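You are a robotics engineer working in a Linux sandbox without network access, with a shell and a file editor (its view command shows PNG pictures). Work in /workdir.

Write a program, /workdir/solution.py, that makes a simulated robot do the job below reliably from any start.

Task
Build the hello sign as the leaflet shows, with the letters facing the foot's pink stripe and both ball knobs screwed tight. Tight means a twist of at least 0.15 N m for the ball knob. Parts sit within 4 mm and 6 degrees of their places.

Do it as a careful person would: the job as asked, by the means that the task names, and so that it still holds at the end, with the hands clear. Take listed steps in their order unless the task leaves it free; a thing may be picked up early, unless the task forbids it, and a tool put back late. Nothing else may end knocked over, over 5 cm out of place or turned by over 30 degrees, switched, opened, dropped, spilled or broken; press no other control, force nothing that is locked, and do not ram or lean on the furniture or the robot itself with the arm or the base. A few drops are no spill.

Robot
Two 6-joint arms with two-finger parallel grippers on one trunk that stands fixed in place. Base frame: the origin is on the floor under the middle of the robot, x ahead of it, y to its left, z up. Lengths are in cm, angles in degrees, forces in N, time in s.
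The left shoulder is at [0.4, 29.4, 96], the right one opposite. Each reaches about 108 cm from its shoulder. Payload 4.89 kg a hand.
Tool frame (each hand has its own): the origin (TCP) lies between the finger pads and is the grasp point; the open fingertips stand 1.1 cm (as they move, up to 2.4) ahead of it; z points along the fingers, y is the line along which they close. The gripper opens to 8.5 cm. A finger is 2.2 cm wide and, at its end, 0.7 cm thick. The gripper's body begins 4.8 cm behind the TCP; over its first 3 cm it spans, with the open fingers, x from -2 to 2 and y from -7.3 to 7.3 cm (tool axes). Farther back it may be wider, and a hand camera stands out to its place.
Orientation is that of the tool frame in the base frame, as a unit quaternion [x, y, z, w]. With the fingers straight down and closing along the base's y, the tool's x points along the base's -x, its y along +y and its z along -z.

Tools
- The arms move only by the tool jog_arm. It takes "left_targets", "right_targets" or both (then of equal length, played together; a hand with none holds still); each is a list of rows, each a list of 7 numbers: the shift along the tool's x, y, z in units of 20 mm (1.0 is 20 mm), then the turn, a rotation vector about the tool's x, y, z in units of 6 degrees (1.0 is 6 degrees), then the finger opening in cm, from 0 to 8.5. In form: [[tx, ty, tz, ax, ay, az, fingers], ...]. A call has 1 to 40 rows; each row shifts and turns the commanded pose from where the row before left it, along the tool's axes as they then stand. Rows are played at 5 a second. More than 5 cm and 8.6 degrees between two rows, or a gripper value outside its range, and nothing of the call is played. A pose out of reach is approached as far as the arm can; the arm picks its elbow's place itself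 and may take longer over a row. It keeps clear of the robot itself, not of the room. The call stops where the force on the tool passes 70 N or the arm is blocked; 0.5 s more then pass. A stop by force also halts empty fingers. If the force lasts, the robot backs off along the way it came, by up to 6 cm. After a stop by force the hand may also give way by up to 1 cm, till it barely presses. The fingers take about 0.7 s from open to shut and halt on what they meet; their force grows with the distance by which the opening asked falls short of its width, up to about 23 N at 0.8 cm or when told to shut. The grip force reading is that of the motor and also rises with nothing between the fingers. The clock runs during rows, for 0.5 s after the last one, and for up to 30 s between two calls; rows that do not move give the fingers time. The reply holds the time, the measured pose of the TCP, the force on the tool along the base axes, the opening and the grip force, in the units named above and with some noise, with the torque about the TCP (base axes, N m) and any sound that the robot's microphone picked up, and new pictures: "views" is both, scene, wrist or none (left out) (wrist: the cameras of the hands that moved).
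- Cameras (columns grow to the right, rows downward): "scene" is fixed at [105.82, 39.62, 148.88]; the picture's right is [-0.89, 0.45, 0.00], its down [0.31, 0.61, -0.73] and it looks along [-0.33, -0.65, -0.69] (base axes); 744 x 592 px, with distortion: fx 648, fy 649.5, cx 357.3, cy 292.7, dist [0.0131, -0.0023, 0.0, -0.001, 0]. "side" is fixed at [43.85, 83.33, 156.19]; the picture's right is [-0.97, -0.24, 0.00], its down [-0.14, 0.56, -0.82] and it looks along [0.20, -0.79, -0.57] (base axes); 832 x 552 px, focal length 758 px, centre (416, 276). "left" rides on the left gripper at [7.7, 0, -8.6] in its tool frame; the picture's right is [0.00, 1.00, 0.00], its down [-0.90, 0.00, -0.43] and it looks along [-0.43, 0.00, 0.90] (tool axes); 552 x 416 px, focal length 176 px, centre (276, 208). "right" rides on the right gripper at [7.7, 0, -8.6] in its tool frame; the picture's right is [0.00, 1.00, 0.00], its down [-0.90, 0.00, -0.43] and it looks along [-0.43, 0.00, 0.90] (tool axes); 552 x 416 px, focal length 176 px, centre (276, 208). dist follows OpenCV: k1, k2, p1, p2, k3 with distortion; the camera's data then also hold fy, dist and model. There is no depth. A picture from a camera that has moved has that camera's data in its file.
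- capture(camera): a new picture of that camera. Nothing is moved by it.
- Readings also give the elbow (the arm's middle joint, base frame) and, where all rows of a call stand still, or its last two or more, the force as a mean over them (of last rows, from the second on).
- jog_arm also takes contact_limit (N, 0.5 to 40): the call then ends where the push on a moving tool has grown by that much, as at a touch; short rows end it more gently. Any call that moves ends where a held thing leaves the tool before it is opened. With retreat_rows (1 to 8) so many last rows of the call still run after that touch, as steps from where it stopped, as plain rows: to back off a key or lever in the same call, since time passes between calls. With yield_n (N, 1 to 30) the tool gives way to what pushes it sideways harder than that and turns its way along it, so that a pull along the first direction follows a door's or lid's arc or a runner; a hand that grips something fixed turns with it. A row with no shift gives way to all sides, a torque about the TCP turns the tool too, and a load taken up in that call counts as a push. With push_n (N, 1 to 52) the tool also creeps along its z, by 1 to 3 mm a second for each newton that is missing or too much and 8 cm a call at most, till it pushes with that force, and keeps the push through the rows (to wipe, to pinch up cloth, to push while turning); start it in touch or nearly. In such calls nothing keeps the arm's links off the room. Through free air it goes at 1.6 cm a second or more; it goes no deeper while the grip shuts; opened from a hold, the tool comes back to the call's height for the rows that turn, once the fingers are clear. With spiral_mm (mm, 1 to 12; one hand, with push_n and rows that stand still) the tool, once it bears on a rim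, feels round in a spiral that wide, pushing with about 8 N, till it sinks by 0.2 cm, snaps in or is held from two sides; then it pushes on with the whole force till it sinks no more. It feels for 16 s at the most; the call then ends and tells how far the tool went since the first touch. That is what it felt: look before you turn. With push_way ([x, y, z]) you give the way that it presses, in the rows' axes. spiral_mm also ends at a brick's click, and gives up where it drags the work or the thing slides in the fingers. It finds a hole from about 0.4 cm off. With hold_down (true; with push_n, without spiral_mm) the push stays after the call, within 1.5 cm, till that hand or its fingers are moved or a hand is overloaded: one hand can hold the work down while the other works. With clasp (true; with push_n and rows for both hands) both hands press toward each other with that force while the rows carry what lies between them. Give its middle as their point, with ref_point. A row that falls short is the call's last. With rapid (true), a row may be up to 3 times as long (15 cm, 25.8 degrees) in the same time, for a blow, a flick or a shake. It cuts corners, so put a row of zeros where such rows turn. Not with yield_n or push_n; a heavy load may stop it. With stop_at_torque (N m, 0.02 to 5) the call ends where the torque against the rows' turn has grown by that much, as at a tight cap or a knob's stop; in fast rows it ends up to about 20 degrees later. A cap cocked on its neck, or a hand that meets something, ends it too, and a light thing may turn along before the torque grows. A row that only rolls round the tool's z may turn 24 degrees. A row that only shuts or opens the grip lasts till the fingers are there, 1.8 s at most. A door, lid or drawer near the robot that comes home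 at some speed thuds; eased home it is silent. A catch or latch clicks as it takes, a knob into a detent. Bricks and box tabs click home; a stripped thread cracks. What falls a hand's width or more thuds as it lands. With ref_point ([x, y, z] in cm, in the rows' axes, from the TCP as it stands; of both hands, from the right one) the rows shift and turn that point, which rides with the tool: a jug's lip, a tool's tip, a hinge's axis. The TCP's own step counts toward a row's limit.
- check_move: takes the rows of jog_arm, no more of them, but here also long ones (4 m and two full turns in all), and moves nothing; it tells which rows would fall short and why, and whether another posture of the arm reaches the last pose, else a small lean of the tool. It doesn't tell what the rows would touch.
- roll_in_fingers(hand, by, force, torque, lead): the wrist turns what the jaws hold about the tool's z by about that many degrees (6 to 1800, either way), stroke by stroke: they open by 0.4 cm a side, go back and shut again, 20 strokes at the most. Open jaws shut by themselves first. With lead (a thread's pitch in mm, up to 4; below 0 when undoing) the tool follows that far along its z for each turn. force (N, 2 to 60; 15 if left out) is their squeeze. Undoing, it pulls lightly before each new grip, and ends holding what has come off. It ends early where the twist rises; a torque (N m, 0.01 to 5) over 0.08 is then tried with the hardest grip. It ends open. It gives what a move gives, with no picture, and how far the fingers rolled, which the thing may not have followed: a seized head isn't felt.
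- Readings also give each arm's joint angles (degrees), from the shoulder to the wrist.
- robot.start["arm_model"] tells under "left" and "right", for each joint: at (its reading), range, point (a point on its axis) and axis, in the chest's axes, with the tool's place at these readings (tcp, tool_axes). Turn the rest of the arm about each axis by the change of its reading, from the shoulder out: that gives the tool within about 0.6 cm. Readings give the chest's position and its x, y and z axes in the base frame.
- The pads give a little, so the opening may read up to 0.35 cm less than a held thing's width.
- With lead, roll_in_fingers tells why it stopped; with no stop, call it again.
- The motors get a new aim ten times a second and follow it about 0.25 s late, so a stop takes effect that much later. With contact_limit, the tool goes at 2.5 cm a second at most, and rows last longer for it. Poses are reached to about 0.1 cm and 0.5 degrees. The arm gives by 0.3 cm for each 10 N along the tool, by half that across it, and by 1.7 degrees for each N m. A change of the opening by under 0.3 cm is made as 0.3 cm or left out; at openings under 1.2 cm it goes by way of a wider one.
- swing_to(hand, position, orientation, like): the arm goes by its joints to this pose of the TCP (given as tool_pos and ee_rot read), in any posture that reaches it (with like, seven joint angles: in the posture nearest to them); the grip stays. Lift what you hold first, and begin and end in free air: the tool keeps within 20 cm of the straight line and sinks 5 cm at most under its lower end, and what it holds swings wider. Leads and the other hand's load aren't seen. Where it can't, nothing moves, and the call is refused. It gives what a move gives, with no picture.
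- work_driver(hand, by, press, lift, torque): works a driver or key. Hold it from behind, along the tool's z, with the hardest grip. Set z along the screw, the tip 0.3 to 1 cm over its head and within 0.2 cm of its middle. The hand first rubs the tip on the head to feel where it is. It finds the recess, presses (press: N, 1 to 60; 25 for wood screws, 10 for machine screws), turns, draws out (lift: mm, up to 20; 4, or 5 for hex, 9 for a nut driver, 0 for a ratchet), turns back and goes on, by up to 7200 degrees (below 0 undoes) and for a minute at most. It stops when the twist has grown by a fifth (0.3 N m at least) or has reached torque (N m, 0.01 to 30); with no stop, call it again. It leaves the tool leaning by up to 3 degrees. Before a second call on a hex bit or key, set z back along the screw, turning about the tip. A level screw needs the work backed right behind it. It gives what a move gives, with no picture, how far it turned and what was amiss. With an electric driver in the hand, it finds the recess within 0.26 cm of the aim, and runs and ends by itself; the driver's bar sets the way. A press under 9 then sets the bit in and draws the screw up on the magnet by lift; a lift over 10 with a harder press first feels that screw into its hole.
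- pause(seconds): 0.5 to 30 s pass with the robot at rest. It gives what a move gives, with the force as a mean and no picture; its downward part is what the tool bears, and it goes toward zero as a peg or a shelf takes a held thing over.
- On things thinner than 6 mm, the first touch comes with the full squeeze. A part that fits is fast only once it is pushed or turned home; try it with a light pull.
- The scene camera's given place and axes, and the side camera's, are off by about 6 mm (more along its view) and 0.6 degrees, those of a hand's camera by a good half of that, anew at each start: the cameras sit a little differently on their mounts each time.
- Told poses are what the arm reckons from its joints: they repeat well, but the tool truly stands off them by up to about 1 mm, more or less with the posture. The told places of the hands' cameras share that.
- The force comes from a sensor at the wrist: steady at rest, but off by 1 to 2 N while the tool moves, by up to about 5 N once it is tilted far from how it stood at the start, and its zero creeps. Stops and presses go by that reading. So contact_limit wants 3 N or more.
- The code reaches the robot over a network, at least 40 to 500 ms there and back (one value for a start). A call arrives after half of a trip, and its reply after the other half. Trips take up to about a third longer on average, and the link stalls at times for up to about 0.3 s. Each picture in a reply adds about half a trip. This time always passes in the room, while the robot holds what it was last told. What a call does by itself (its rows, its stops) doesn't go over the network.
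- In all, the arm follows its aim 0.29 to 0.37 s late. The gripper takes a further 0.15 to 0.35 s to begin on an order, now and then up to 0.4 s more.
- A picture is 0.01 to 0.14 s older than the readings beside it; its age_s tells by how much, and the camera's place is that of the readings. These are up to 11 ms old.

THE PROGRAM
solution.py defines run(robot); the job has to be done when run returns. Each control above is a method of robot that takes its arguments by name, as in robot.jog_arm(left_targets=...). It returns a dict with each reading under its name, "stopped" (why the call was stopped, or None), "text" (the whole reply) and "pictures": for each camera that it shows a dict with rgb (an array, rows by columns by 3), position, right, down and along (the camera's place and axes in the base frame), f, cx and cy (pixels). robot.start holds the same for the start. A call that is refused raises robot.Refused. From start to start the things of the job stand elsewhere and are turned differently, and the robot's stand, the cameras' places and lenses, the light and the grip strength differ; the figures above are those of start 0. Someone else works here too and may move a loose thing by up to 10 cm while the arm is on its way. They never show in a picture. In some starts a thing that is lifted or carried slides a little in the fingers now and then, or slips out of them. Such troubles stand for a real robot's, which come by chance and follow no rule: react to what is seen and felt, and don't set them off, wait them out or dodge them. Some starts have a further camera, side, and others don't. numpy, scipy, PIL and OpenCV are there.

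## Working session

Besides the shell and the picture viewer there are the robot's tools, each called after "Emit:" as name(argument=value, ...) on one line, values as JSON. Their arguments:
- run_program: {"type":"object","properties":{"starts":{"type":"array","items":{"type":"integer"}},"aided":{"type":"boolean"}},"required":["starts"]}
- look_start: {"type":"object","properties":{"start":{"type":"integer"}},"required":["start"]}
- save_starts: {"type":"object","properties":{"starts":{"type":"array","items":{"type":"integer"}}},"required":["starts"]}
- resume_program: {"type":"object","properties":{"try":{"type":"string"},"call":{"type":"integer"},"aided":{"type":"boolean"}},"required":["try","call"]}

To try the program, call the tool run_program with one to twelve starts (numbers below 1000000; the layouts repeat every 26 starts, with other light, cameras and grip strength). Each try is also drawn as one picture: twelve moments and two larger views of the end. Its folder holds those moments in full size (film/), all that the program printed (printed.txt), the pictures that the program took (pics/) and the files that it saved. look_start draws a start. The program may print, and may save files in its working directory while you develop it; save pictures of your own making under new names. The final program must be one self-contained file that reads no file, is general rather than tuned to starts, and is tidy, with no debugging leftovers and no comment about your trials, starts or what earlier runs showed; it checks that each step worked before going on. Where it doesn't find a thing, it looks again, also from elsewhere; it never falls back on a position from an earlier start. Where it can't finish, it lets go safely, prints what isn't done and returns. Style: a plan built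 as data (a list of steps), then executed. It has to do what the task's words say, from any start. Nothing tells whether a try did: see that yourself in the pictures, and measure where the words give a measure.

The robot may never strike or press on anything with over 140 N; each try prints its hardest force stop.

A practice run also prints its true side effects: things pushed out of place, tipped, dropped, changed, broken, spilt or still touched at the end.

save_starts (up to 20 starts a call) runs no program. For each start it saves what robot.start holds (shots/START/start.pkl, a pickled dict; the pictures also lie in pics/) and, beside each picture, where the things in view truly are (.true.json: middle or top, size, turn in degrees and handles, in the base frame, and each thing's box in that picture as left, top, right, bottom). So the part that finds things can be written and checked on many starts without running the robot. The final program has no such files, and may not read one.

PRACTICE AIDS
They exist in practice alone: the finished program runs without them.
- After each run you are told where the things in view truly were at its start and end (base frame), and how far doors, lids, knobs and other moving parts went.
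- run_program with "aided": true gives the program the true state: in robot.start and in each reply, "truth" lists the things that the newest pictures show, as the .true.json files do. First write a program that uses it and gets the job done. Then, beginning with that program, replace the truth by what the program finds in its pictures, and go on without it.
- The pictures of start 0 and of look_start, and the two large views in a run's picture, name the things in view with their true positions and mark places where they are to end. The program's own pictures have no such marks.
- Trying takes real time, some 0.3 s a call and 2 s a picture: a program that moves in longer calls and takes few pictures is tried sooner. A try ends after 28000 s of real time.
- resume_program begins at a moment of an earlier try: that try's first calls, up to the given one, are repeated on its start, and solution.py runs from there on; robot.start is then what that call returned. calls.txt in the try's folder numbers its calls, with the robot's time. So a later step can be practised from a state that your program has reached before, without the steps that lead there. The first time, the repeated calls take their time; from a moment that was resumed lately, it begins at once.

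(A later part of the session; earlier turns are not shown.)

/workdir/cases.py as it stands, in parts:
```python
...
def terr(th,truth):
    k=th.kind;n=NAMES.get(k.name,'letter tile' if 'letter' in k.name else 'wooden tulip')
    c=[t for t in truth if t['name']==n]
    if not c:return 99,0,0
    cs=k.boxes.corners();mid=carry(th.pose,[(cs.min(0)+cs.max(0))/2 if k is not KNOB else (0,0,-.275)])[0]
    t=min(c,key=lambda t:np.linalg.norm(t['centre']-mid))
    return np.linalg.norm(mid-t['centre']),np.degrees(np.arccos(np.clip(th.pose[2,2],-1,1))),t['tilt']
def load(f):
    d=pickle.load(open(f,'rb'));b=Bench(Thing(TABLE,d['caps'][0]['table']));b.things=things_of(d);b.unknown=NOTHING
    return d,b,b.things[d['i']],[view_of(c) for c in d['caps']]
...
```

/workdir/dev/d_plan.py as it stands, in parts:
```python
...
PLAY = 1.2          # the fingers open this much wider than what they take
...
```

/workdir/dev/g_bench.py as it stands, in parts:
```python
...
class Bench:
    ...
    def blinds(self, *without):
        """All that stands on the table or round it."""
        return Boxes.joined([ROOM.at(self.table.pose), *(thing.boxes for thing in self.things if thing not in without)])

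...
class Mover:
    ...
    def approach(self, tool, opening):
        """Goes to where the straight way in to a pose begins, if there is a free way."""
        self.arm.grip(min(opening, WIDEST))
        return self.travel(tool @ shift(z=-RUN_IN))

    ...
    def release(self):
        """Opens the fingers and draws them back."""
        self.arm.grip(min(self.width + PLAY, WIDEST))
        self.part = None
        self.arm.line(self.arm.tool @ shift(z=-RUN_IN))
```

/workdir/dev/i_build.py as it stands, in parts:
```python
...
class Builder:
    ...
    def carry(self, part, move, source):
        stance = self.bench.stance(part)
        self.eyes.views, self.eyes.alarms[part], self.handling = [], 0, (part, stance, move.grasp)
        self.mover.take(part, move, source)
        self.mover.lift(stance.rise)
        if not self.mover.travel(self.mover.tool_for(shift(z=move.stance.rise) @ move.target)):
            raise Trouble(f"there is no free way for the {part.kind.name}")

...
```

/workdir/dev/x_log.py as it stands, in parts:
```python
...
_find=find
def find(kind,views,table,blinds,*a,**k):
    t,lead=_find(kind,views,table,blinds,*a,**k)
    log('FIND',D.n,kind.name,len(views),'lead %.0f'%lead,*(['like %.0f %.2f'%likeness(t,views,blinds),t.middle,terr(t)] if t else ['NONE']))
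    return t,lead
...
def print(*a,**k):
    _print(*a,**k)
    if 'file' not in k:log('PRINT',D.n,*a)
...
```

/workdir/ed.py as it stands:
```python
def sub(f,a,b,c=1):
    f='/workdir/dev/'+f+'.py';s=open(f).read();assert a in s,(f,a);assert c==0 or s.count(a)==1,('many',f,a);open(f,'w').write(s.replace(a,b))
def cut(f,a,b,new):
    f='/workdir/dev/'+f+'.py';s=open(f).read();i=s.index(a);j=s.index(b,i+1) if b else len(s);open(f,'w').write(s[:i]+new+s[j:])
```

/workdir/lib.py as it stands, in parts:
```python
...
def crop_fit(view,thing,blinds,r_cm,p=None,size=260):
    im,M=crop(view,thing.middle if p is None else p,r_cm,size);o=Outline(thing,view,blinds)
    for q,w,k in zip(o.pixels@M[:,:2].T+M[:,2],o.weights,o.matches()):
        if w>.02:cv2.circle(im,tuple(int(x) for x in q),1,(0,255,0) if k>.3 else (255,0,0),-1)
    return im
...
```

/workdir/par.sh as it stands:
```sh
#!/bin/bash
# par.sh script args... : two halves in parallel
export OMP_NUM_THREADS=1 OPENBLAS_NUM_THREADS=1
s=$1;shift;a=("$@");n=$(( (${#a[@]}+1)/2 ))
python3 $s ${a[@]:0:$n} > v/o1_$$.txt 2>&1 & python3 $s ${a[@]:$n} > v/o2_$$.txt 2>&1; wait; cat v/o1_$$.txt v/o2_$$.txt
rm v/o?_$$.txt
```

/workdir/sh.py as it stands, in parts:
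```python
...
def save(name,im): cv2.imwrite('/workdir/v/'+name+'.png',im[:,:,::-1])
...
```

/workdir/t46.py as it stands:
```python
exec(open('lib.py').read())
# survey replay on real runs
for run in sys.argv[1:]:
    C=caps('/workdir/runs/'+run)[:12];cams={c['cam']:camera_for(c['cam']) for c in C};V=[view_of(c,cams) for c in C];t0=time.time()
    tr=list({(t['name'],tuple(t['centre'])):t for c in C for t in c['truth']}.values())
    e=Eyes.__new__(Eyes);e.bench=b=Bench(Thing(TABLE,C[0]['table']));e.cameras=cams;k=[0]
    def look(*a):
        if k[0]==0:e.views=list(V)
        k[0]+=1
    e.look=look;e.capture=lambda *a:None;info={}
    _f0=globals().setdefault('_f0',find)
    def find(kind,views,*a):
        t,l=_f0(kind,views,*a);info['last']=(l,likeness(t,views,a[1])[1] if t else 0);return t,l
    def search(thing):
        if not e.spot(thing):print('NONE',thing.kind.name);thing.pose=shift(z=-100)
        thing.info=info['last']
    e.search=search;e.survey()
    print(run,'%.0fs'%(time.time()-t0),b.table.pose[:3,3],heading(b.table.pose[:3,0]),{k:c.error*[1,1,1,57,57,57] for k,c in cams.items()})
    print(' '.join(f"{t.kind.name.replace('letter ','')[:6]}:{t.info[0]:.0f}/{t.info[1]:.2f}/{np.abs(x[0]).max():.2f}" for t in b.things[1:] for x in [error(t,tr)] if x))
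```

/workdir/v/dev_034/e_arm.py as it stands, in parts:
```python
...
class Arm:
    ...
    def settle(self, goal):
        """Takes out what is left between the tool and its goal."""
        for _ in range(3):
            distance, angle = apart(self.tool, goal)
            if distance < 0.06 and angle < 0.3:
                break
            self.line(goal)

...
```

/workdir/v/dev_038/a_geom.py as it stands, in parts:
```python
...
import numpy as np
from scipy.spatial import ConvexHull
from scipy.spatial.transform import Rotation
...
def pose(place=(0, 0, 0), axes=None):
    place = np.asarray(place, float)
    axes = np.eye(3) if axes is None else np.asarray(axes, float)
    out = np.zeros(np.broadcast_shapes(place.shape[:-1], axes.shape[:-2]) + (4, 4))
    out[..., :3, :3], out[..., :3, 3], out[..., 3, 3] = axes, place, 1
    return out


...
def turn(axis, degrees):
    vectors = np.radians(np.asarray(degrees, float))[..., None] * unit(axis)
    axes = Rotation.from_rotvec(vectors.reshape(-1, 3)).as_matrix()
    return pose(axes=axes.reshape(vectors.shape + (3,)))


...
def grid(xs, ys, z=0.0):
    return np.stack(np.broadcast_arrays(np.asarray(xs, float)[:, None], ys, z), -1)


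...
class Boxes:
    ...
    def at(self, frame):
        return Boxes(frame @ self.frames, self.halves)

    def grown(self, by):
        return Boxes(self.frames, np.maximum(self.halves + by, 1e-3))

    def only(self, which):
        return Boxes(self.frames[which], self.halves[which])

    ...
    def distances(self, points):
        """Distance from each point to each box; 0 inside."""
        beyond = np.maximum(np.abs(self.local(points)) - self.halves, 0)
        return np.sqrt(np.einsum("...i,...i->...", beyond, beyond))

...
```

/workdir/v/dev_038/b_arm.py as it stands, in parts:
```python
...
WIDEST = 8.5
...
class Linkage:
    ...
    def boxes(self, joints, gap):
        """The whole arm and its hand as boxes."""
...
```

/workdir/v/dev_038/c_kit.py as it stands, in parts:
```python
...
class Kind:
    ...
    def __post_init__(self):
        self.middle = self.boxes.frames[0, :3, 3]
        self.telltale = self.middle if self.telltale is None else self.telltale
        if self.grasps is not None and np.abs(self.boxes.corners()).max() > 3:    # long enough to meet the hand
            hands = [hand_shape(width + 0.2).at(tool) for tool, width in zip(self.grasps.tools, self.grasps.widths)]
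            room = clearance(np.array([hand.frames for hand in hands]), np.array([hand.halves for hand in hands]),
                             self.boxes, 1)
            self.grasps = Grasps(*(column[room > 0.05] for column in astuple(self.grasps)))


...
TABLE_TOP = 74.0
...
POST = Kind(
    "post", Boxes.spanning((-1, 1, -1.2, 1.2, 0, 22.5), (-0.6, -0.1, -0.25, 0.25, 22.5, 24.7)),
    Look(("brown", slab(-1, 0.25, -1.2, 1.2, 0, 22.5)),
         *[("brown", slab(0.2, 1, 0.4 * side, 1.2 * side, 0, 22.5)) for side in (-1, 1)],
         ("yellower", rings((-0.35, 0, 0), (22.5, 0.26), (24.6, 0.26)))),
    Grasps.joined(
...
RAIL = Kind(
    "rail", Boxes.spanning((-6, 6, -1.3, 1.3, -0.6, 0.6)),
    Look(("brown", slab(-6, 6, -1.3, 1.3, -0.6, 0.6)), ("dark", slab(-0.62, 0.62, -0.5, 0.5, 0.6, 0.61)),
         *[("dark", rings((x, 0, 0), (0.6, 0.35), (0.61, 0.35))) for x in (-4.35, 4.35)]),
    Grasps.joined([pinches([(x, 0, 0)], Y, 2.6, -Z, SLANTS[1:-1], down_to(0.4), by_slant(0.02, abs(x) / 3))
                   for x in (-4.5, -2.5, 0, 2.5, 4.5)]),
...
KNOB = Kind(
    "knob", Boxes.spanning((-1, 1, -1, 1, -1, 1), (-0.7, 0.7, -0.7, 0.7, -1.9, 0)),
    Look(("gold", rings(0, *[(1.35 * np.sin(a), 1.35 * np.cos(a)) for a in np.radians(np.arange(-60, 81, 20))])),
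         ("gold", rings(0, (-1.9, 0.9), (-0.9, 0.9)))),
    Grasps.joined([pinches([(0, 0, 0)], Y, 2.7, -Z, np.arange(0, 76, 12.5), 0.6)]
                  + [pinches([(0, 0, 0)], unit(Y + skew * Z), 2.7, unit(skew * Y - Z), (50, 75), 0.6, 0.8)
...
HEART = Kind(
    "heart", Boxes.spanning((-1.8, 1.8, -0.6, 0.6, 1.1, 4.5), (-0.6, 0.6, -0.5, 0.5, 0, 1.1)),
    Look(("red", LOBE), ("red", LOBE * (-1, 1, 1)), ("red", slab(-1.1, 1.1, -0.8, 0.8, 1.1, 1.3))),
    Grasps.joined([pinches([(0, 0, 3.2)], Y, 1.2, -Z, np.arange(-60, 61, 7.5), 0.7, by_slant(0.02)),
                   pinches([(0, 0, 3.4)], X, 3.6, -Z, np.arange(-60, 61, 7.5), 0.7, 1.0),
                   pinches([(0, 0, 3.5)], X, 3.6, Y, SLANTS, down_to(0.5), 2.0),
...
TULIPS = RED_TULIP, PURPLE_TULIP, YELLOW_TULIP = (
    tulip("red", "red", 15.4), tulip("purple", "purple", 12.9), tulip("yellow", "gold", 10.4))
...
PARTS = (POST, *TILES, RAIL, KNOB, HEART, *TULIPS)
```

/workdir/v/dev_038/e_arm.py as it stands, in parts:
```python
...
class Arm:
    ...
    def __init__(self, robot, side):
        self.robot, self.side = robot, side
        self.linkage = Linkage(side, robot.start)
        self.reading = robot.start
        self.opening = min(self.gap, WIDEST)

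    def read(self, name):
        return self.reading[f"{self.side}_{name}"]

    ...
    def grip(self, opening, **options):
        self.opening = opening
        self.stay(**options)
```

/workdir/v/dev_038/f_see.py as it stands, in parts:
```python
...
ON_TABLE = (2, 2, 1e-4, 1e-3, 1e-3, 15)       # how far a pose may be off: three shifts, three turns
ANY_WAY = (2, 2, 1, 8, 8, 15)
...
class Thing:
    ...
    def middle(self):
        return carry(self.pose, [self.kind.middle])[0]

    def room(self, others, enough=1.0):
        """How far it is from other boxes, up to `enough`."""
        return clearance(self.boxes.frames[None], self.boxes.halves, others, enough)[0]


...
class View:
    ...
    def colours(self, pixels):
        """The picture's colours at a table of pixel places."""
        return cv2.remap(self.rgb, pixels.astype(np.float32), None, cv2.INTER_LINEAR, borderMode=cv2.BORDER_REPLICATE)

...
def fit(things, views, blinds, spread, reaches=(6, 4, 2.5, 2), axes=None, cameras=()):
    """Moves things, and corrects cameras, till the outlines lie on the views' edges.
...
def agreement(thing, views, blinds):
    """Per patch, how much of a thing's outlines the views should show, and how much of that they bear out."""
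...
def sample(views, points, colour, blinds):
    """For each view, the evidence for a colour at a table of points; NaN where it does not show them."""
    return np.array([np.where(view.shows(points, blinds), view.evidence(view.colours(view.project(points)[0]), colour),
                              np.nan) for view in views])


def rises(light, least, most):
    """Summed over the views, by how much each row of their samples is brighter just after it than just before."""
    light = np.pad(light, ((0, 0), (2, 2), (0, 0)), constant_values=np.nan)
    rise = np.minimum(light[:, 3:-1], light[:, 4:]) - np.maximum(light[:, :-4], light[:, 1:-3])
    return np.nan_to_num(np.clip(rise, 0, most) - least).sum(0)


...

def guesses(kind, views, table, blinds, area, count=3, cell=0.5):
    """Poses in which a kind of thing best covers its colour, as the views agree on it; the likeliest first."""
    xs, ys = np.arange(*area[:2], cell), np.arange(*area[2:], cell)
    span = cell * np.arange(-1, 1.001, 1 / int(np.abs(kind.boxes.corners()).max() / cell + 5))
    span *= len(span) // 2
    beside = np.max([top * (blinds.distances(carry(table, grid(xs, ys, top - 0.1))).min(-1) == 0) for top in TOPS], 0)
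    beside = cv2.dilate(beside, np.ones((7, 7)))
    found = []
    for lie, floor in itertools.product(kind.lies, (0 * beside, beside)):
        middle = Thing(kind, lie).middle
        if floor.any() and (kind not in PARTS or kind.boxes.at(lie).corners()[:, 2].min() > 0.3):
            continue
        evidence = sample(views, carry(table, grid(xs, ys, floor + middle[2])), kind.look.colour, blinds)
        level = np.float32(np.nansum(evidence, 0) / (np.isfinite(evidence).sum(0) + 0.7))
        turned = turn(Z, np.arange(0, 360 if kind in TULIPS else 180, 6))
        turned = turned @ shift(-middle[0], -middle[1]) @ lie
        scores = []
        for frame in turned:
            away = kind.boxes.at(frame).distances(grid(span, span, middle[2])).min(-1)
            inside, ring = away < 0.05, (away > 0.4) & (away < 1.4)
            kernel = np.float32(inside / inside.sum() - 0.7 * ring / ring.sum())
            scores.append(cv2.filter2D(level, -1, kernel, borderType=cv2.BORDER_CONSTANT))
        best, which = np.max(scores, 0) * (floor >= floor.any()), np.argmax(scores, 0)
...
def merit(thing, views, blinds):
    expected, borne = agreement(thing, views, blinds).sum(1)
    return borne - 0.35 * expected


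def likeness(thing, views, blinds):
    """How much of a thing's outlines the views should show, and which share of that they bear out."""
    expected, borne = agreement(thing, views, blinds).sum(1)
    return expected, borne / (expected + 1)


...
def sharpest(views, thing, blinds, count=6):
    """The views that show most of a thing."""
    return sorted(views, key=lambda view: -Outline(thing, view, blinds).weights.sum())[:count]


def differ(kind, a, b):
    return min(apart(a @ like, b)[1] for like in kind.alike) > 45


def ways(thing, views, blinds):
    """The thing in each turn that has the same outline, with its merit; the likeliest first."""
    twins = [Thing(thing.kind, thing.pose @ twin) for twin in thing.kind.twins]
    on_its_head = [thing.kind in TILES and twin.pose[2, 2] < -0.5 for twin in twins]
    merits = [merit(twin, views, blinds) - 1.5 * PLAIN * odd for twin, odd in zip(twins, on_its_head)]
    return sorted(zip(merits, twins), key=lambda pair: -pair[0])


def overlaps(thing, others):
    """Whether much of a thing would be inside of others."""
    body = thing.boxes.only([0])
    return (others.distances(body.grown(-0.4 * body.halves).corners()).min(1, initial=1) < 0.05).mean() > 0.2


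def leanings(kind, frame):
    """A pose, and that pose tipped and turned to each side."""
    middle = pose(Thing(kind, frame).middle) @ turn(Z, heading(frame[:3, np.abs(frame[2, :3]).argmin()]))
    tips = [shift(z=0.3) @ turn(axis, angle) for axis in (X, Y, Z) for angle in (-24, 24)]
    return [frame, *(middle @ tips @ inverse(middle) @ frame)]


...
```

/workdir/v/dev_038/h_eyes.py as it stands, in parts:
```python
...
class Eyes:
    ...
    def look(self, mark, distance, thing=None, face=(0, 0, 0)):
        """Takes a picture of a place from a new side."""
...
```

```bash
cd /workdir && cp -r dev v/dev_041 && python3 - <<'E'
from ed import *
cut('f_see','def leanings(','def find(kind','''def tumbled(kind, near, views, blinds):
    """The pose near a place, in any turn, in which a kind of thing best covers its colours as the views agree on them."""
    random, body = np.random.default_rng(3), kind.boxes.at(pose(-kind.middle))
    cell = (np.abs(body.corners()).max() + 5) / 22
    corner = np.r_[near[:2] - 22 * cell, TABLE_TOP]
    cells = corner + cell * np.indices((45, 45, 30)).reshape(3, 45, -1).transpose(1, 2, 0)
    levels = {colour: agreed(sample(views, cells, colour, blinds)).reshape(45, 45, 30) for colour in kind.box_colours}
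    inner = carry(body.frames, random.uniform(-1, 1, (len(body.frames), 30, 3)) * body.grown(-0.25).halves[:, None])
    outer = random.uniform(-1, 1, (400, 3)) * (body.halves[0] + 1.3)
    outer = outer[body.distances(outer).min(1) > 0.6][:40]
    shares = [1, 1 if kind in TULIPS else 0.3][:len(inner)]

    def cover(frames, points, colour):
        places = (carry(frames, points) - corner) / cell
        return map_coordinates(levels[colour], np.moveaxis(places, -1, 0), order=1).mean(-1)

    chances = levels[kind.look.colour].ravel().astype(float) ** 4 + 1e-12
    frames = pose(random.choice(cells.reshape(-1, 3), 15000, p=chances / chances.sum()),
                  Rotation.random(15000, random).as_matrix())
    for spread in np.geomspace(1, 0.1, 8):
        scores = sum(share * cover(frames, *box) for share, *box in zip(shares, inner, kind.box_colours))
        frames = frames[np.argsort(0.7 * cover(frames, outer, kind.look.colour) - scores)[:60]]
        steps = spread * random.normal(0, 1, (2, 20, 60, 3))
        steps = pose(cell * steps[0], Rotation.from_rotvec(0.15 * steps[1].reshape(-1, 3)).as_matrix().reshape(20, 60, 3, 3))
        frames = np.concatenate([frames, *(frames @ steps)])
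    return frames[0] @ pose(-kind.middle)


def can_rest(thing, others):
    """Whether a thing is neither sunk into the table or into others, nor afloat."""
    corners = thing.boxes.only([0]).corners()
    lowest = min(Thing(thing.kind, lie).middle[2] for lie in thing.kind.lies)
    return (corners[:, 2].min() > TABLE_TOP - 0.6 and others.grown(-0.4).distances(corners).min() > 0
            and (thing.middle[2] < TABLE_TOP + lowest + 0.6 or thing.room(others) < 0.8))


def place_among(kind, frames, views, blinds):
    """The ways in which a thing may lie near one of several poses, with their merits; the likeliest first."""
    def fitted(frame, spread, *rounds):
        for reaches in rounds:
            thing = Thing(kind, frame)
            fit([thing], views, lambda _: blinds, spread, reaches)
            ranked = ways(thing, views, blinds)
            frame = ranked[0][1].pose
        return ranked

    level = sorted((way for frame in frames for way in fitted(frame, ON_TABLE, (8, 5, 3), (3, 2))), key=lambda way: -way[0])
    best, thing = level[0]
    expected, share = likeness(thing, views, blinds)
    alone = thing.room(blinds) > 0.3 or kind in (HEART, *TULIPS) and thing.pose[2, 2] > 0.999
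    if kind not in PARTS or alone and share > 0.85:
        return level
    starts = [thing.pose, tumbled(kind, thing.middle, views, blinds)]
    if kind in (POST, RAIL):
        lengthwise = np.eye(3)[kind.boxes.halves[0].argmax()]
        starts += list(starts[1] @ turn(lengthwise, [45, 90, 135]))
    leaning = [way for start in starts for way in fitted(start, ANY_WAY, (8, 5, 4), (5, 3, 2)) if can_rest(way[1], blinds)]
    leaning.sort(key=lambda way: -way[0])
    return leaning if leaning and leaning[0][0] > best + (0.25 if alone else 0.05) * (abs(best) + expected / 2) else level


''')
sub('f_see','''def rises(light''','''def agreed(evidence):
    """What several views make of their samples together."""
    return np.float32(np.nansum(evidence, 0) / (np.isfinite(evidence).sum(0) + 0.7))


def rises(light''')
sub('f_see','''        evidence = sample(views, carry(table, grid(xs, ys, floor + middle[2])), kind.look.colour, blinds)
        level = np.float32(np.nansum(evidence, 0) / (np.isfinite(evidence).sum(0) + 0.7))
''','''        level = agreed(sample(views, carry(table, grid(xs, ys, floor + middle[2])), kind.look.colour, blinds))
''')
sub('a_geom','from scipy.spatial import ConvexHull','from scipy.ndimage import map_coordinates\nfrom scipy.spatial import ConvexHull')
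sub('c_kit','''        self.telltale = self.middle if''','''        self.box_colours = [self.look.colour, self.look.colours[-1] if "tulip" in self.name else self.look.colour]
        self.telltale = self.middle if''')
E
./par.sh cases.py v/cases/04[1]*.pkl | cut -c1-200
```

```text
    041_14_122 post 2:0.4 90/86 s0.88 l4 | 3:0.2 86/86 s0.86 l2 | 4:!2.0 94/86 s0.89 l0 | 5:0.2 86/86 s0.90 l24 2.1s
BAD 041_14_131 knob 3:!0.4 137/75 s0.83 l9 1.6s
    041_14_152 knob 2:0.0 75/75 s0.97 l6 | 3:0.0 75/75 s0.99 l22 0.8s
    041_14_190 post 2:0.1 86/86 s0.90 l3 | 3:0.1 86/86 s0.90 l10 | 4:0.1 86/86 s0.87 l20 | 5:0.1 86/86 s0.88 l20 2.1s
    041_14_215 post 2:!2.1 90/90 s0.83 l1 | 3:!2.1 90/90 s0.82 l1 | 4:0.2 90/90 s0.81 l2 | 5:0.2 90/90 s0.78 l5 2.0s
    041_14_42 post 13:0.3 90/90 s0.64 l1 | 14:0.3 90/90 s0.63 l1 | 15:0.2 90/90 s0.70 l18 13.0s
BAD 041_14_98 post 2:0.2 90/86 s0.86 l1 | 3:!2.1 94/86 s0.95 l1 | 4:!2.1 94/86 s0.94 l1 | 5:!2.1 94/86 s0.93 l6 2.4s
    041_22_229 E 2:0.3 90/90 s0.97 l0 | 3:0.3 90/90 s0.98 l0 | 4:0.3 90/90 s0.98 l0 | 5:0.3 90/90 s0.99 l0 0.9s
    041_22_302 H 2:0.2 89/90 s0.99 l17 | 3:0.2 89/90 s0.99 l7 1.0s
    041_22_396 knob 2:0.1 75/75 s0.97 l14 | 3:0.2 75/75 s0.98 l26 1.2s
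    041_22_418 knob 2:0.1 75/75 s0.98 l8 | 3:0.2 75/75 s0.99 l27 0.9s
    041_22_442 knob 2:0.2 0/0 s0.98 l2 | 3:0.2 0/0 s0.92 l11 | 4:0.1 0/0 s0.95 l15 0.8s
    041_22_505 knob 2:0.2 75/75 s0.98 l10 | 3:0.2 75/75 s0.98 l29 0.7s
    041_22_52 post 2:0.1 90/90 s0.87 l12 | 3:0.1 90/90 s0.89 l22 0.9s
    041_22_528 knob 2:0.4 82/75 s0.78 l8 | 3:0.2 75/75 s0.98 l16 1.0s
    041_22_552 knob 2:0.3 0/0 s0.90 l1 | 3:0.3 0/0 s0.94 l13 | 4:0.3 0/0 s0.95 l20 0.8s
    041_22_597 heart 2:0.1 0/0 s0.92 l28 0.4s
BAD 041_22_643 yellow tulip 2:!1.0 179/170 s0.98 l57 | 3:!0.9 179/170 s0.79 l28 1.4s
    041_22_659 yellow tulip 2:0.3 83/84 s0.95 l36 | 3:0.3 83/84 s0.98 l70 0.9s
    041_22_675 yellow tulip 2:0.2 83/84 s0.99 l124 | 3:0.2 83/84 s0.95 l116 1.0s
    041_22_694 yellow tulip 2:0.2 84/84 s0.76 l22 1.2s
    041_22_740 red tulip 2:!1.4 96/86 s0.98 l67 | 3:0.2 86/86 s0.99 l116 | 4:0.2 86/86 s0.99 l142 1.2s
    041_22_754 red tulip 2:0.1 86/86 s0.98 l77 1.4s
    041_22_772 red tulip 3:!0.7 87/86 s0.99 l76 | 4:!0.7 87/86 s0.79 l115 | 5:0.1 86/86 s0.98 l229 | 6:0.1 86/86 s0.98 l272 1.6s
    041_22_794 red tulip 2:0.3 91/91 s0.99 l107 | 3:0.3 91/91 s0.99 l152 1.4s
BAD 041_22_811 red tulip 2:!0.8 96/91 s0.96 l39 | 3:!0.9 96/91 s0.98 l84 1.4s
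    041_8_103 post 2:!2.3 90/90 s0.90 l1 | 3:0.1 90/90 s0.98 l8 | 4:0.1 90/90 s0.94 l11 | 5:0.1 90/90 s0.95 l23 2.0s
    041_8_118 H 2:0.3 90/90 s0.98 l18 | 3:0.3 90/90 s0.99 l35 0.9s
    041_8_138 post 2:0.1 90/90 s0.86 l15 0.8s
    041_8_185 post 2:0.1 0/0 s0.84 l10 | 3:0.1 0/0 s0.80 l13 | 4:0.1 0/0 s0.83 l19 1.7s
    041_8_239 post 2:!2.6 90/90 s0.79 l0 | 3:!1.0 90/90 s0.79 l6 | 4:0.2 90/90 s0.88 l11 | 5:0.1 90/90 s0.88 l29 1.4s
    041_8_275 knob 3:!0.2 62/75 s0.96 l10 | 4:0.2 75/75 s0.97 l24 1.2s
    041_8_34 H 13:0.2 0/0 s0.57 l28 7.7s
    041_8_37 post 14:0.2 90/90 s0.67 l17 11.0s
    041_8_411 E 2:0.0 90/90 s0.97 l21 | 3:0.1 90/90 s0.97 l34 1.1s
    041_8_54 foot 2:0.1 0/0 s0.88 l102 0.4s
    041_8_75 L 2:0.2 88/90 s0.98 l28 | 3:0.2 88/90 s0.98 l50 1.5s
```

```bash
cd /workdir && cat > t62.py <<'E'
exec(open('cases.py').read().split("if __name__")[0])
ims=[]
for f in sys.argv[1:]:
    d,b,th,V=load('v/cases/'+f+'.pkl');B=b.blinds(th)
    t,lead=find(th.kind,V,b.table.pose,B,[th.pose])
    for m,w in ways(t,V,B):print(f,'%.1f'%m,np.round(terr(w,d['truth']),1),agreement(w,V,B).round(0).tolist())
    w=min((w for m,w in ways(t,V,B)),key=lambda w:terr(w,d['truth'])[0])
    p=carry(w.pose,[w.kind.telltale])[0]
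    ims+=[crop_fit(v,w,B,4,p,250) for v in V[:5]]
sh.save('a',sh.grid(ims,5))
E
python3 t62.py 041_14_98 041_14_215 037_25_210
```

```text
041_14_98 172.7 [ 0.2 85.3 86. ] [[171.0, 3.0, 99.0, 36.0], [169.0, 3.0, 88.0, 20.0]]
041_14_98 165.0 [ 2.1 94.7 86. ] [[171.0, 99.0, 4.0, 0.0], [169.0, 88.0, 4.0, 0.0]]
041_14_98 159.3 [ 2.1 94.7 86. ] [[111.0, 128.0, 42.0, 0.0], [97.0, 123.0, 38.0, 0.0]]
041_14_98 146.2 [ 0.2 85.3 86. ] [[111.0, 42.0, 128.0, 34.0], [96.0, 38.0, 123.0, -1.0]]
041_14_215 195.9 [ 0.1 89.8 90. ] [[240.0, 51.0, 94.0, 37.0], [215.0, 29.0, 89.0, 11.0]]
041_14_215 189.0 [ 2.1 90.2 90. ] [[243.0, 94.0, 54.0, 27.0], [216.0, 89.0, 31.0, 0.0]]
041_14_215 177.0 [ 0.1 89.8 90. ] [[161.0, 89.0, 144.0, 37.0], [124.0, 78.0, 119.0, 7.0]]
041_14_215 175.9 [ 2.1 90.2 90. ] [[164.0, 144.0, 89.0, 23.0], [124.0, 119.0, 78.0, 2.0]]
037_25_210 143.9 [ 0.2 90.1 90. ] [[173.0, 83.0, 90.0, 52.0], [106.0, 58.0, 78.0, 41.0]]
037_25_210 114.8 [ 2.1 89.9 90. ] [[179.0, 90.0, 83.0, 16.0], [108.0, 78.0, 59.0, -1.0]]
037_25_210 112.9 [ 2.1 89.9 90. ] [[182.0, 97.0, 73.0, 18.0], [137.0, 70.0, 36.0, -1.0]]
037_25_210 82.3 [ 0.2 90.1 90. ] [[177.0, 73.0, 95.0, 53.0], [136.0, 36.0, 69.0, -20.0]]
```

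View /workdir/v/a.png

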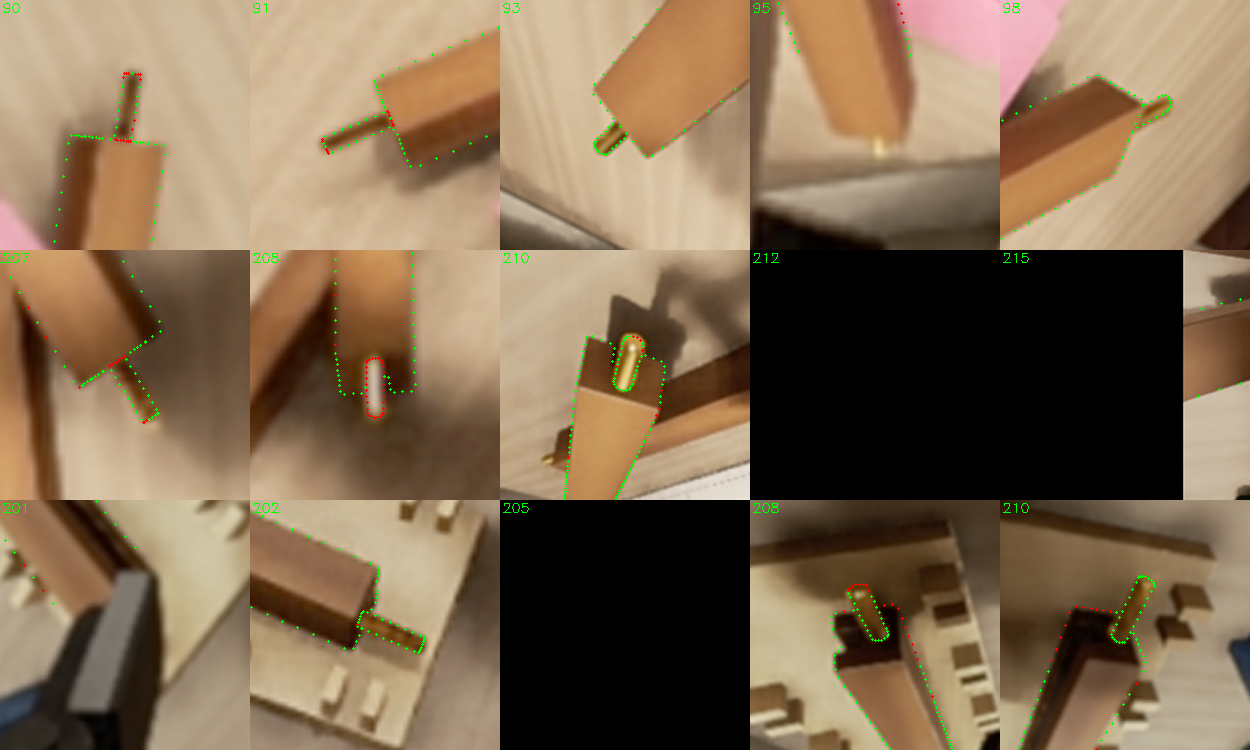

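```bash
cd /workdir && python3 - <<'E'
from ed import *
sub('f_see','alone = thing.room(blinds) > 0.3 or kind in (HEART, *TULIPS) and thing.pose[2, 2] > 0.999','alone = thing.room(blinds) > 0.3 or kind is KNOB or kind in (HEART, *TULIPS) and thing.pose[2, 2] > 0.999')
E
./par.sh cases.py v/cases/*.pkl > v/cases_new.txt; grep -c . v/cases_new.txt; grep 'BAD' v/cases_new.txt; python3 t46.py 038_start10 038_start21 038_start24 038_start7 041_start14 041_start8 036_start18 2>&1 | cut -c1-420
```

```text
129
BAD 036_18_36 tile holder 13:!0.9 0/0 s0.33 l0 1.0s
BAD 036_4_109 knob 3:!0.3 57/75 s0.86 l6 1.6s
BAD 036_4_38 post 13:!1.6 90/90 s0.57 l2 | 14:!1.6 90/90 s0.49 l3 8.2s
BAD 037_25_171 knob 3:!0.2 108/75 s0.85 l12 1.6s
BAD 038_10_35 L 13:!0.9 0/0 s0.48 l6 6.8s
BAD 038_10_57 knob 17:0.4 75/75 s0.50 l3 | 18:!0.5 58/75 s0.66 l7 | 19:!0.5 58/75 s0.69 l9 | 20:!0.5 58/75 s0.76 l23 5.9s
BAD 038_21_319 knob 3:!0.3 112/75 s0.93 l18 1.5s
BAD 038_21_36 post 13:!1.6 90/90 s0.74 l1 | 14:!1.6 90/90 s0.70 l1 4.4s
BAD 038_24_440 knob 3:!0.3 122/75 s0.90 l22 1.6s
BAD 038_7_41 knob 14:!0.8 58/75 s0.84 l11 2.1s
BAD 040_24_133 knob 2:!0.2 75/128 s0.95 l2 | 3:!0.2 75/128 s0.85 l6 | 4:!0.3 75/128 s0.86 l5 | 5:!0.3 75/128 s0.84 l4 1.5s
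BAD 040_24_149 knob 2:!0.1 75/90 s0.93 l11 | 3:!0.1 75/90 s0.90 l24 0.8s
BAD 040_24_205 knob 2:!0.5 110/127 s0.93 l19 | 3:!0.1 75/127 s0.82 l3 | 4:!0.2 75/127 s0.78 l14 | 5:!0.2 75/127 s0.77 l15 2.0s
BAD 040_24_224 knob 2:!0.4 107/127 s0.97 l14 | 3:!0.2 114/127 s0.90 l8 | 4:!0.3 107/127 s0.84 l12 | 5:!0.3 107/127 s0.88 l23 1.4s
BAD 040_24_240 knob 2:!0.1 65/90 s0.96 l13 | 3:!0.1 78/90 s0.89 l18 | 4:!0.0 78/90 s0.98 l32 1.1s
BAD 041_14_131 knob 3:!0.4 137/75 s0.83 l9 1.7s
BAD 041_14_98 post 2:0.2 90/86 s0.86 l1 | 3:!2.1 94/86 s0.95 l1 | 4:!2.1 94/86 s0.94 l1 | 5:!2.1 94/86 s0.93 l6 2.3s
BAD 041_22_643 yellow tulip 2:!1.0 179/170 s0.98 l57 | 3:!0.9 179/170 s0.79 l28 1.6s
BAD 041_22_811 red tulip 2:!0.8 96/91 s0.96 l39 | 3:!0.9 96/91 s0.98 l84 1.7s
Still running in the background as job /tmp/bash_jobs.1000/d3532cd306a5 (pid 10129).
```

```bash
cd /workdir && cat > t63.py <<'E'
exec(open('cases.py').read().split("if __name__")[0])
ims=[];_c=can_rest
for f in sys.argv[1:]:
    d,b,th,V=load('v/cases/'+f+'.pkl');B=b.blinds(th);V=V[-3:]
    for ok in (1,0):
        can_rest=lambda *a:ok and _c(*a)
        t,lead=find(th.kind,V,b.table.pose,B,[th.pose])
        print(f,ok,np.round(terr(t,d['truth']),1),t.middle,'%.0f'%merit(t,V,B),np.round(likeness(t,V,B),2))
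        ims+=[crop_fit(v,t,B,3,t.middle,200) for v in V]
sh.save('a',sh.grid(ims,6))
E
python3 t63.py 038_21_319 038_24_440 041_14_131 040_24_224; cat /tmp/bash_jobs.1000/d3532cd306a5/stdout | tail -14
```

```text
038_21_319 1 [  0.3 112.1  75. ] [93.77 29.28 75.26] 45 [75.76  0.93]
038_21_319 0 [ 0.3 75.  75. ] [93.72 29.3  75.35] 51 [81.41  0.96]
038_24_440 1 [  0.3 121.5  75. ] [ 87.1  -41.77  75.39] 47 [83.58  0.9 ]
038_24_440 0 [ 0.1 75.  75. ] [ 87.13 -41.75  75.35] 55 [84.82  0.98]
041_14_131 1 [  0.4 137.   75. ] [ 85.24 -21.82  75.12] 38 [77.74  0.83]
041_14_131 0 [ 0.2 75.  75. ] [ 84.54 -22.13  75.35] 53 [86.87  0.95]
040_24_224 1 [  0.2 126.4 127. ] [ 88.41 -38.14  75.39] 74 [114.28   0.99]
040_24_224 0 [  0.2  75.  127. ] [ 88.39 -38.16  75.35] 51 [121.69   0.77]
038_start10 40s [ 65.44 -63.38  74.  ] 0.02472593433103889 {'right': array([ 0.53, -0.13, -0.68,  0.01,  0.14,  0.05]), 'scene': array([ 0.61,  0.19,  0.48,  0.11,  0.33, -0.42])}
foot:162/0.93/0.06 red tu:128/0.71/0.06 purple:99/0.68/0.15 yellow:92/0.77/0.06 tulip :389/0.83/0.14 tile h:370/0.71/0.08 heart:43/0.92/0.13 H:30/0.83/0.10 E:39/0.83/0.09 L:1/0.85/0.08 O:104/0.93/0.03 L:56/0.90/0.13 post:11/0.93/0.09 post:24/0.93/0.06 rail:120/0.96/0.05 knob:3/0.86/0.51 knob:11/0.96/0.07
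038_start21 38s [80.18  5.18 74.  ] 44.98699667222095 {'left': array([ 0.03, -0.25, -0.11, -0.16, -0.54, -0.01]), 'scene': array([ 0.19,  0.37, -0.6 , -0.15,  0.87, -0.04])}
foot:79/0.85/0.28 red tu:165/0.76/0.23 purple:122/0.80/0.30 yellow:84/0.72/0.24 tulip :384/0.86/0.28 tile h:500/0.72/0.31 heart:50/0.89/0.25 H:48/0.94/0.24 E:22/0.92/0.33 L:30/0.88/0.26 O:57/0.78/0.26 L:33/0.94/0.28 post:11/0.95/0.25 post:32/0.87/0.23 rail:193/0.94/0.25 knob:16/0.97/0.31 knob:8/0.85/0.65
038_start24 52s [ 65.57 -58.35  74.  ] 0.015512075146975191 {'right': array([-0.5 , -0.51,  0.19,  0.1 ,  0.  ,  0.06]), 'scene': array([ 0.  ,  0.01, -0.38,  0.39,  0.01, -0.02])}
foot:194/0.85/0.04 red tu:99/0.69/0.06 purple:106/0.73/0.05 yellow:107/0.79/0.02 tulip :443/0.89/0.06 tile h:439/0.74/0.05 heart:28/0.85/0.05 H:0/0.44/1.40 E:20/0.86/0.08 L:24/0.88/0.06 O:77/0.85/0.06 L:57/0.90/0.06 post:9/0.96/0.08 post:23/0.83/0.08 rail:188/0.96/0.10 knob:22/0.97/0.03 knob:9/0.96/0.08
038_start7 38s [ 65.38 -68.19  74.  ] -0.013201050771961162 {'right': array([ 0.14,  0.4 , -0.32,  0.09, -0.08,  0.33]), 'scene': array([-0.03,  0.01,  1.47,  0.02, -0.39, -0.31])}
foot:101/0.82/0.16 red tu:227/0.84/0.13 purple:201/0.82/0.08 yellow:153/0.81/0.05 tulip :385/0.85/0.08 tile h:436/0.73/0.10 heart:69/0.84/0.12 H:78/0.96/0.15 E:22/0.85/0.06 L:21/0.92/0.10 O:14/0.74/0.17 L:34/0.84/0.09 post:26/0.91/0.10 post:9/0.95/0.12 rail:126/0.98/0.16 knob:15/0.92/0.12 knob:8/0.98/0.26
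041_start14 39s [ 65.62 -58.2   74.  ] 0.0779546569850696 {'right': array([-0.3 , -0.33, -0.04, -0.02, -0.06,  0.07]), 'scene': array([ 0.21, -0.47, -0.89, -0.53, -0.42, -0.01])}
foot:103/0.85/0.08 red tu:116/0.76/0.15 purple:103/0.81/0.10 yellow:71/0.78/0.13 tulip :350/0.87/0.13 tile h:392/0.69/0.13 heart:56/0.85/0.09 H:47/0.97/0.20 E:20/0.92/0.12 L:19/0.85/0.12 O:68/0.80/0.09 L:65/0.98/0.12 post:7/0.96/0.13 post:20/0.91/0.18 rail:172/0.97/0.13 knob:28/0.93/0.09 knob:14/0.90/0.07
041_start8 35s [ 65.63 -58.38  74.  ] -0.02621625685718519 {'right': array([-0.06, -0.25,  0.08, -0.22,  0.14,  0.13]), 'scene': array([-0.4 ,  0.  , -0.69, -0.59, -0.29, -0.63])}
foot:186/0.83/0.09 red tu:171/0.81/0.10 purple:149/0.80/0.20 yellow:105/0.77/0.07 tulip :447/0.84/0.04 tile h:419/0.69/0.10 heart:67/0.88/0.18 H:8/0.80/0.13 E:35/0.92/0.05 L:44/0.88/0.10 O:78/0.86/0.06 L:57/0.93/0.08 post:14/0.95/0.16 post:8/0.86/0.10 rail:68/0.98/0.13 knob:24/0.98/0.07 knob:14/0.87/0.12
036_start18 48s [  5.01 -73.39  74.  ] -45.06109925781013 {'right': array([-0.05,  0.48,  0.03, -0.17, -0.21, -0.26]), 'scene': array([-0.21,  0.02,  0.32, -0.39,  0.02, -0.17])}
foot:150/0.85/0.06 red tu:115/0.77/0.04 purple:136/0.79/0.10 yellow:111/0.76/0.06 tulip :410/0.80/0.01 tile h:297/0.60/0.05 heart:58/0.87/0.10 H:84/0.88/0.07 E:21/0.78/0.04 L:24/0.93/0.07 O:98/0.84/0.06 L:20/0.93/0.10 post:5/0.84/0.05 post:18/0.74/0.06 rail:113/0.87/0.03 knob:21/0.90/0.07 knob:3/0.78/0.06
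```

View /workdir/v/a.png

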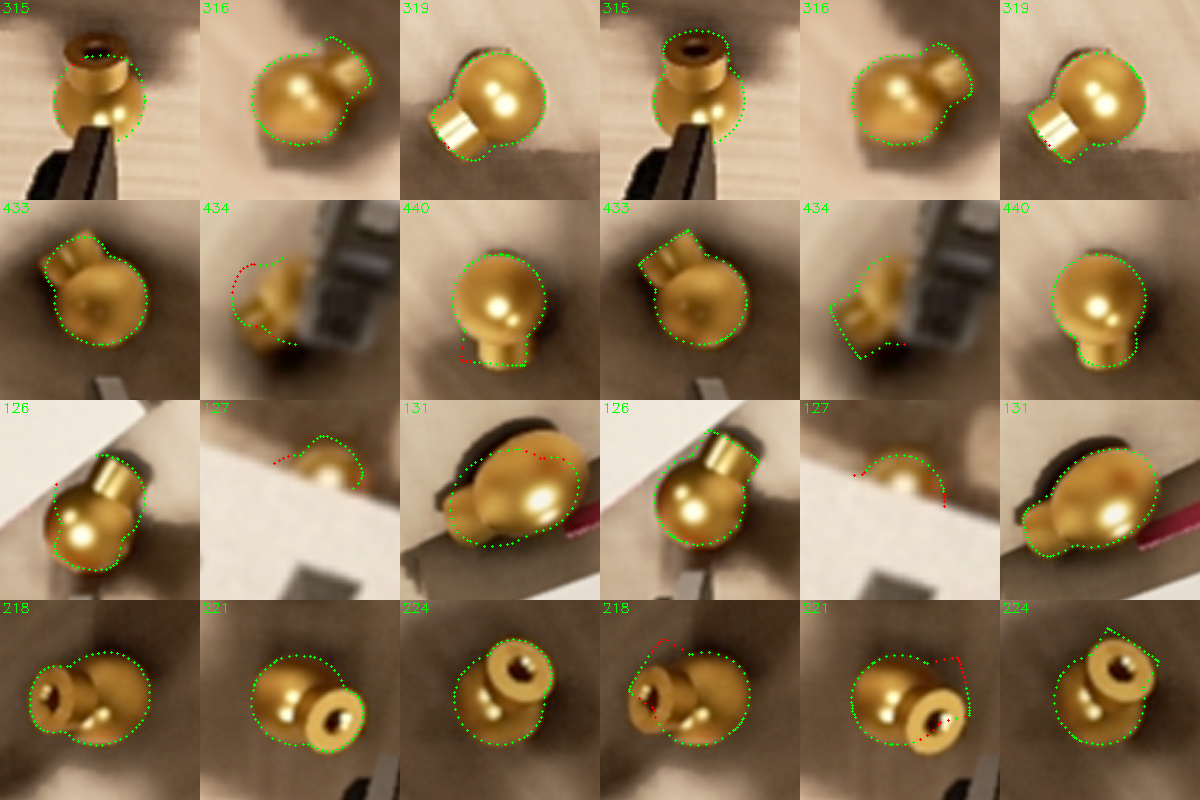

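```bash
cd /workdir && python3 - <<'E'
from ed import *
cut('f_see','def place_among(',None,'''def settle(kind, frames, views, blinds, spread):
    """The ways in which a thing may lie near some poses, with their merits; the likeliest first."""
    found = []
    for frame in frames:
        for reaches in ((8, 5, 4), (4, 3, 2)):
            thing = Thing(kind, frame)
            fit([thing], views, lambda _: blinds, spread, reaches)
            ranked = ways(thing, views, blinds)
            frame = ranked[0][1].pose
        found += ranked
    return sorted(found, key=lambda way: -way[0])


def or_leaning(level, views, blinds):
    """The ways in which a part may lean if the views clearly speak for that, else the level ones given."""
    best, thing = level[0]
    kind, (expected, share) = thing.kind, likeness(thing, views, blinds)
    alone = thing.room(blinds) > 0.3 or kind is KNOB or kind in (HEART, *TULIPS) and thing.pose[2, 2] > 0.999
    if kind not in PARTS or alone and share > 0.85:
        return level
    starts = [thing.pose, tumbled(kind, thing.middle, views, blinds)]
    if kind in (POST, RAIL):
        starts += list(starts[1] @ turn(np.eye(3)[kind.boxes.halves[0].argmax()], [45, 90, 135]))
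    leaning = [way for way in settle(kind, starts, views, blinds, ANY_WAY) if can_rest(way[1], blinds)]
    return leaning if leaning and leaning[0][0] > best + (0.2 if alone else 0.05) * (abs(best) + expected / 2) else level


def find(kind, views, table, blinds, hints=()):
    """The thing of a kind that the views bear out best, or None; and by how much its turn leads any other."""
    def credit(ranked):
        return 0 if overlaps(ranked[0][1], blinds) else likeness(ranked[0][1], views, blinds)[1]

    frames, level, found = [*hints, *guesses(kind, views, table, blinds)], [], []
    while frames and not (level and credit(level[-1]) > 0.7):
        spot = Thing(kind, frames[0])
        here = np.array([np.linalg.norm((Thing(kind, frame).middle - spot.middle)[:2]) < 2.5 for frame in frames])
        level.append(settle(kind, itertools.compress(frames, here), sharpest(views, spot, blinds), blinds, ON_TABLE))
        frames = list(itertools.compress(frames, ~here))
    for ranked in sorted(level, key=credit, reverse=True)[:4]:
        found.append(or_leaning(ranked, sharpest(views, ranked[0][1], blinds), blinds))
        if credit(found[-1]) > 0.7:
            break
    ranked = max(found, key=credit, default=None)
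    if not ranked or credit(ranked) < 0.25:
        return None, 0
    best, thing = ranked[0]
    lead = best - max((score for score, other in ranked if differ(kind, thing.pose, other.pose)), default=0)
    return thing, lead * (credit(ranked) > 0.45)
''')
sub('f_see','def guesses(kind, views, table, blinds, area, count=3, cell=0.5):','def guesses(kind, views, table, blinds, count=3, cell=0.5):')
sub('f_see','np.arange(*area[:2], cell), np.arange(*area[2:], cell)','np.arange(-3, 60, cell), np.arange(-3, 90, cell)')
sub('f_see','np.arange(0, 360 if kind in TULIPS else 180, 6)','np.arange(0, 180, 6)')
sub('e_arm','        self.opening = opening\n','        self.opening = min(opening, WIDEST)\n')
sub('e_arm','self.opening = min(self.gap, WIDEST)','self.opening = min(self.gap, WIDEST)')
sub('g_bench','self.arm.grip(min(opening, WIDEST))','self.arm.grip(opening)')
sub('g_bench','self.arm.grip(min(self.width + PLAY, WIDEST))','self.arm.grip(self.width + PLAY)')
E
./par.sh cases.py v/cases/*.pkl > v/cases_new.txt; grep -c . v/cases_new.txt; grep 'BAD' v/cases_new.txt; grep tulip v/cases_new.txt
```

```text
129
BAD 036_18_36 tile holder 13:!0.9 0/0 s0.33 l0 1.2s
BAD 036_4_38 post 13:!1.6 90/90 s0.57 l2 | 14:!1.6 90/90 s0.49 l3 7.6s
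BAD 038_10_213 knob 3:!0.5 58/75 s0.86 l0 | 4:!0.5 58/75 s0.85 l4 | 5:!0.5 58/75 s0.90 l14 0.9s
BAD 038_10_35 L 13:!1.0 0/0 s0.51 l22 6.3s
BAD 038_10_57 knob 17:0.4 75/75 s0.50 l2 | 18:!0.5 58/75 s0.66 l7 | 19:!0.5 58/75 s0.73 l15 | 20:!0.5 58/75 s0.75 l18 5.1s
BAD 038_21_36 post 13:!1.6 90/90 s0.74 l0 | 14:!1.6 90/90 s0.70 l1 4.8s
BAD 040_24_133 knob 2:!0.2 75/128 s0.95 l2 | 3:!0.3 75/128 s0.84 l3 | 4:!0.3 75/128 s0.85 l4 | 5:!0.3 75/128 s0.84 l5 1.8s
BAD 040_24_149 knob 2:!0.1 75/90 s0.93 l11 | 3:!0.1 75/90 s0.90 l24 0.7s
BAD 040_24_240 knob 2:!0.3 75/90 s0.78 l2 | 3:!0.0 75/90 s0.89 l10 | 4:!0.0 75/90 s0.98 l32 1.0s
BAD 041_14_98 post 2:0.2 90/86 s0.86 l1 | 3:!2.1 94/86 s0.95 l1 | 4:!2.1 94/86 s0.94 l1 | 5:!2.1 94/86 s0.93 l6 2.3s
BAD 041_22_643 yellow tulip 2:!1.0 179/170 s0.98 l32 | 3:!0.9 179/170 s0.79 l28 1.3s
BAD 041_22_740 red tulip 2:!0.6 91/86 s0.98 l48 | 3:!0.6 91/86 s0.96 l108 | 4:!0.7 91/86 s0.91 l121 0.7s
BAD 041_22_811 red tulip 2:!9.8 52/91 s0.42 l0 | 3:!0.6 94/91 s0.99 l73 1.6s
    036_4_498 red tulip 2:0.1 86/86 s0.99 l61 0.5s
    036_4_516 purple tulip 2:0.2 86/85 s0.95 l79 0.5s
    037_25_248 red tulip 2:0.1 86/86 s0.94 l79 0.5s
    037_25_267 purple tulip 2:0.1 86/85 s0.95 l64 0.4s
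    038_21_598 red tulip 2:0.4 86/86 s0.95 l77 0.5s
    038_24_565 red tulip 2:0.0 86/86 s0.96 l78 0.5s
    038_7_443 red tulip 2:0.2 86/86 s0.99 l74 0.5s
BAD 041_22_643 yellow tulip 2:!1.0 179/170 s0.98 l32 | 3:!0.9 179/170 s0.79 l28 1.3s
    041_22_659 yellow tulip 2:0.2 84/84 s0.95 l37 | 3:0.2 84/84 s0.98 l94 0.5s
    041_22_675 yellow tulip 2:0.2 84/84 s0.97 l85 | 3:0.2 84/84 s0.94 l115 0.5s
    041_22_694 yellow tulip 2:0.2 84/84 s0.77 l22 1.0s
BAD 041_22_740 red tulip 2:!0.6 91/86 s0.98 l48 | 3:!0.6 91/86 s0.96 l108 | 4:!0.7 91/86 s0.91 l121 0.7s
    041_22_754 red tulip 2:0.1 86/86 s0.99 l77 1.1s
    041_22_772 red tulip 3:!0.7 87/86 s0.99 l76 | 4:0.1 86/86 s0.98 l151 | 5:0.1 86/86 s0.98 l236 | 6:0.1 86/86 s0.98 l297 1.1s
    041_22_794 red tulip 2:0.3 91/91 s0.99 l107 | 3:0.3 91/91 s0.98 l153 1.2s
BAD 041_22_811 red tulip 2:!9.8 52/91 s0.42 l0 | 3:!0.6 94/91 s0.99 l73 1.6s
```

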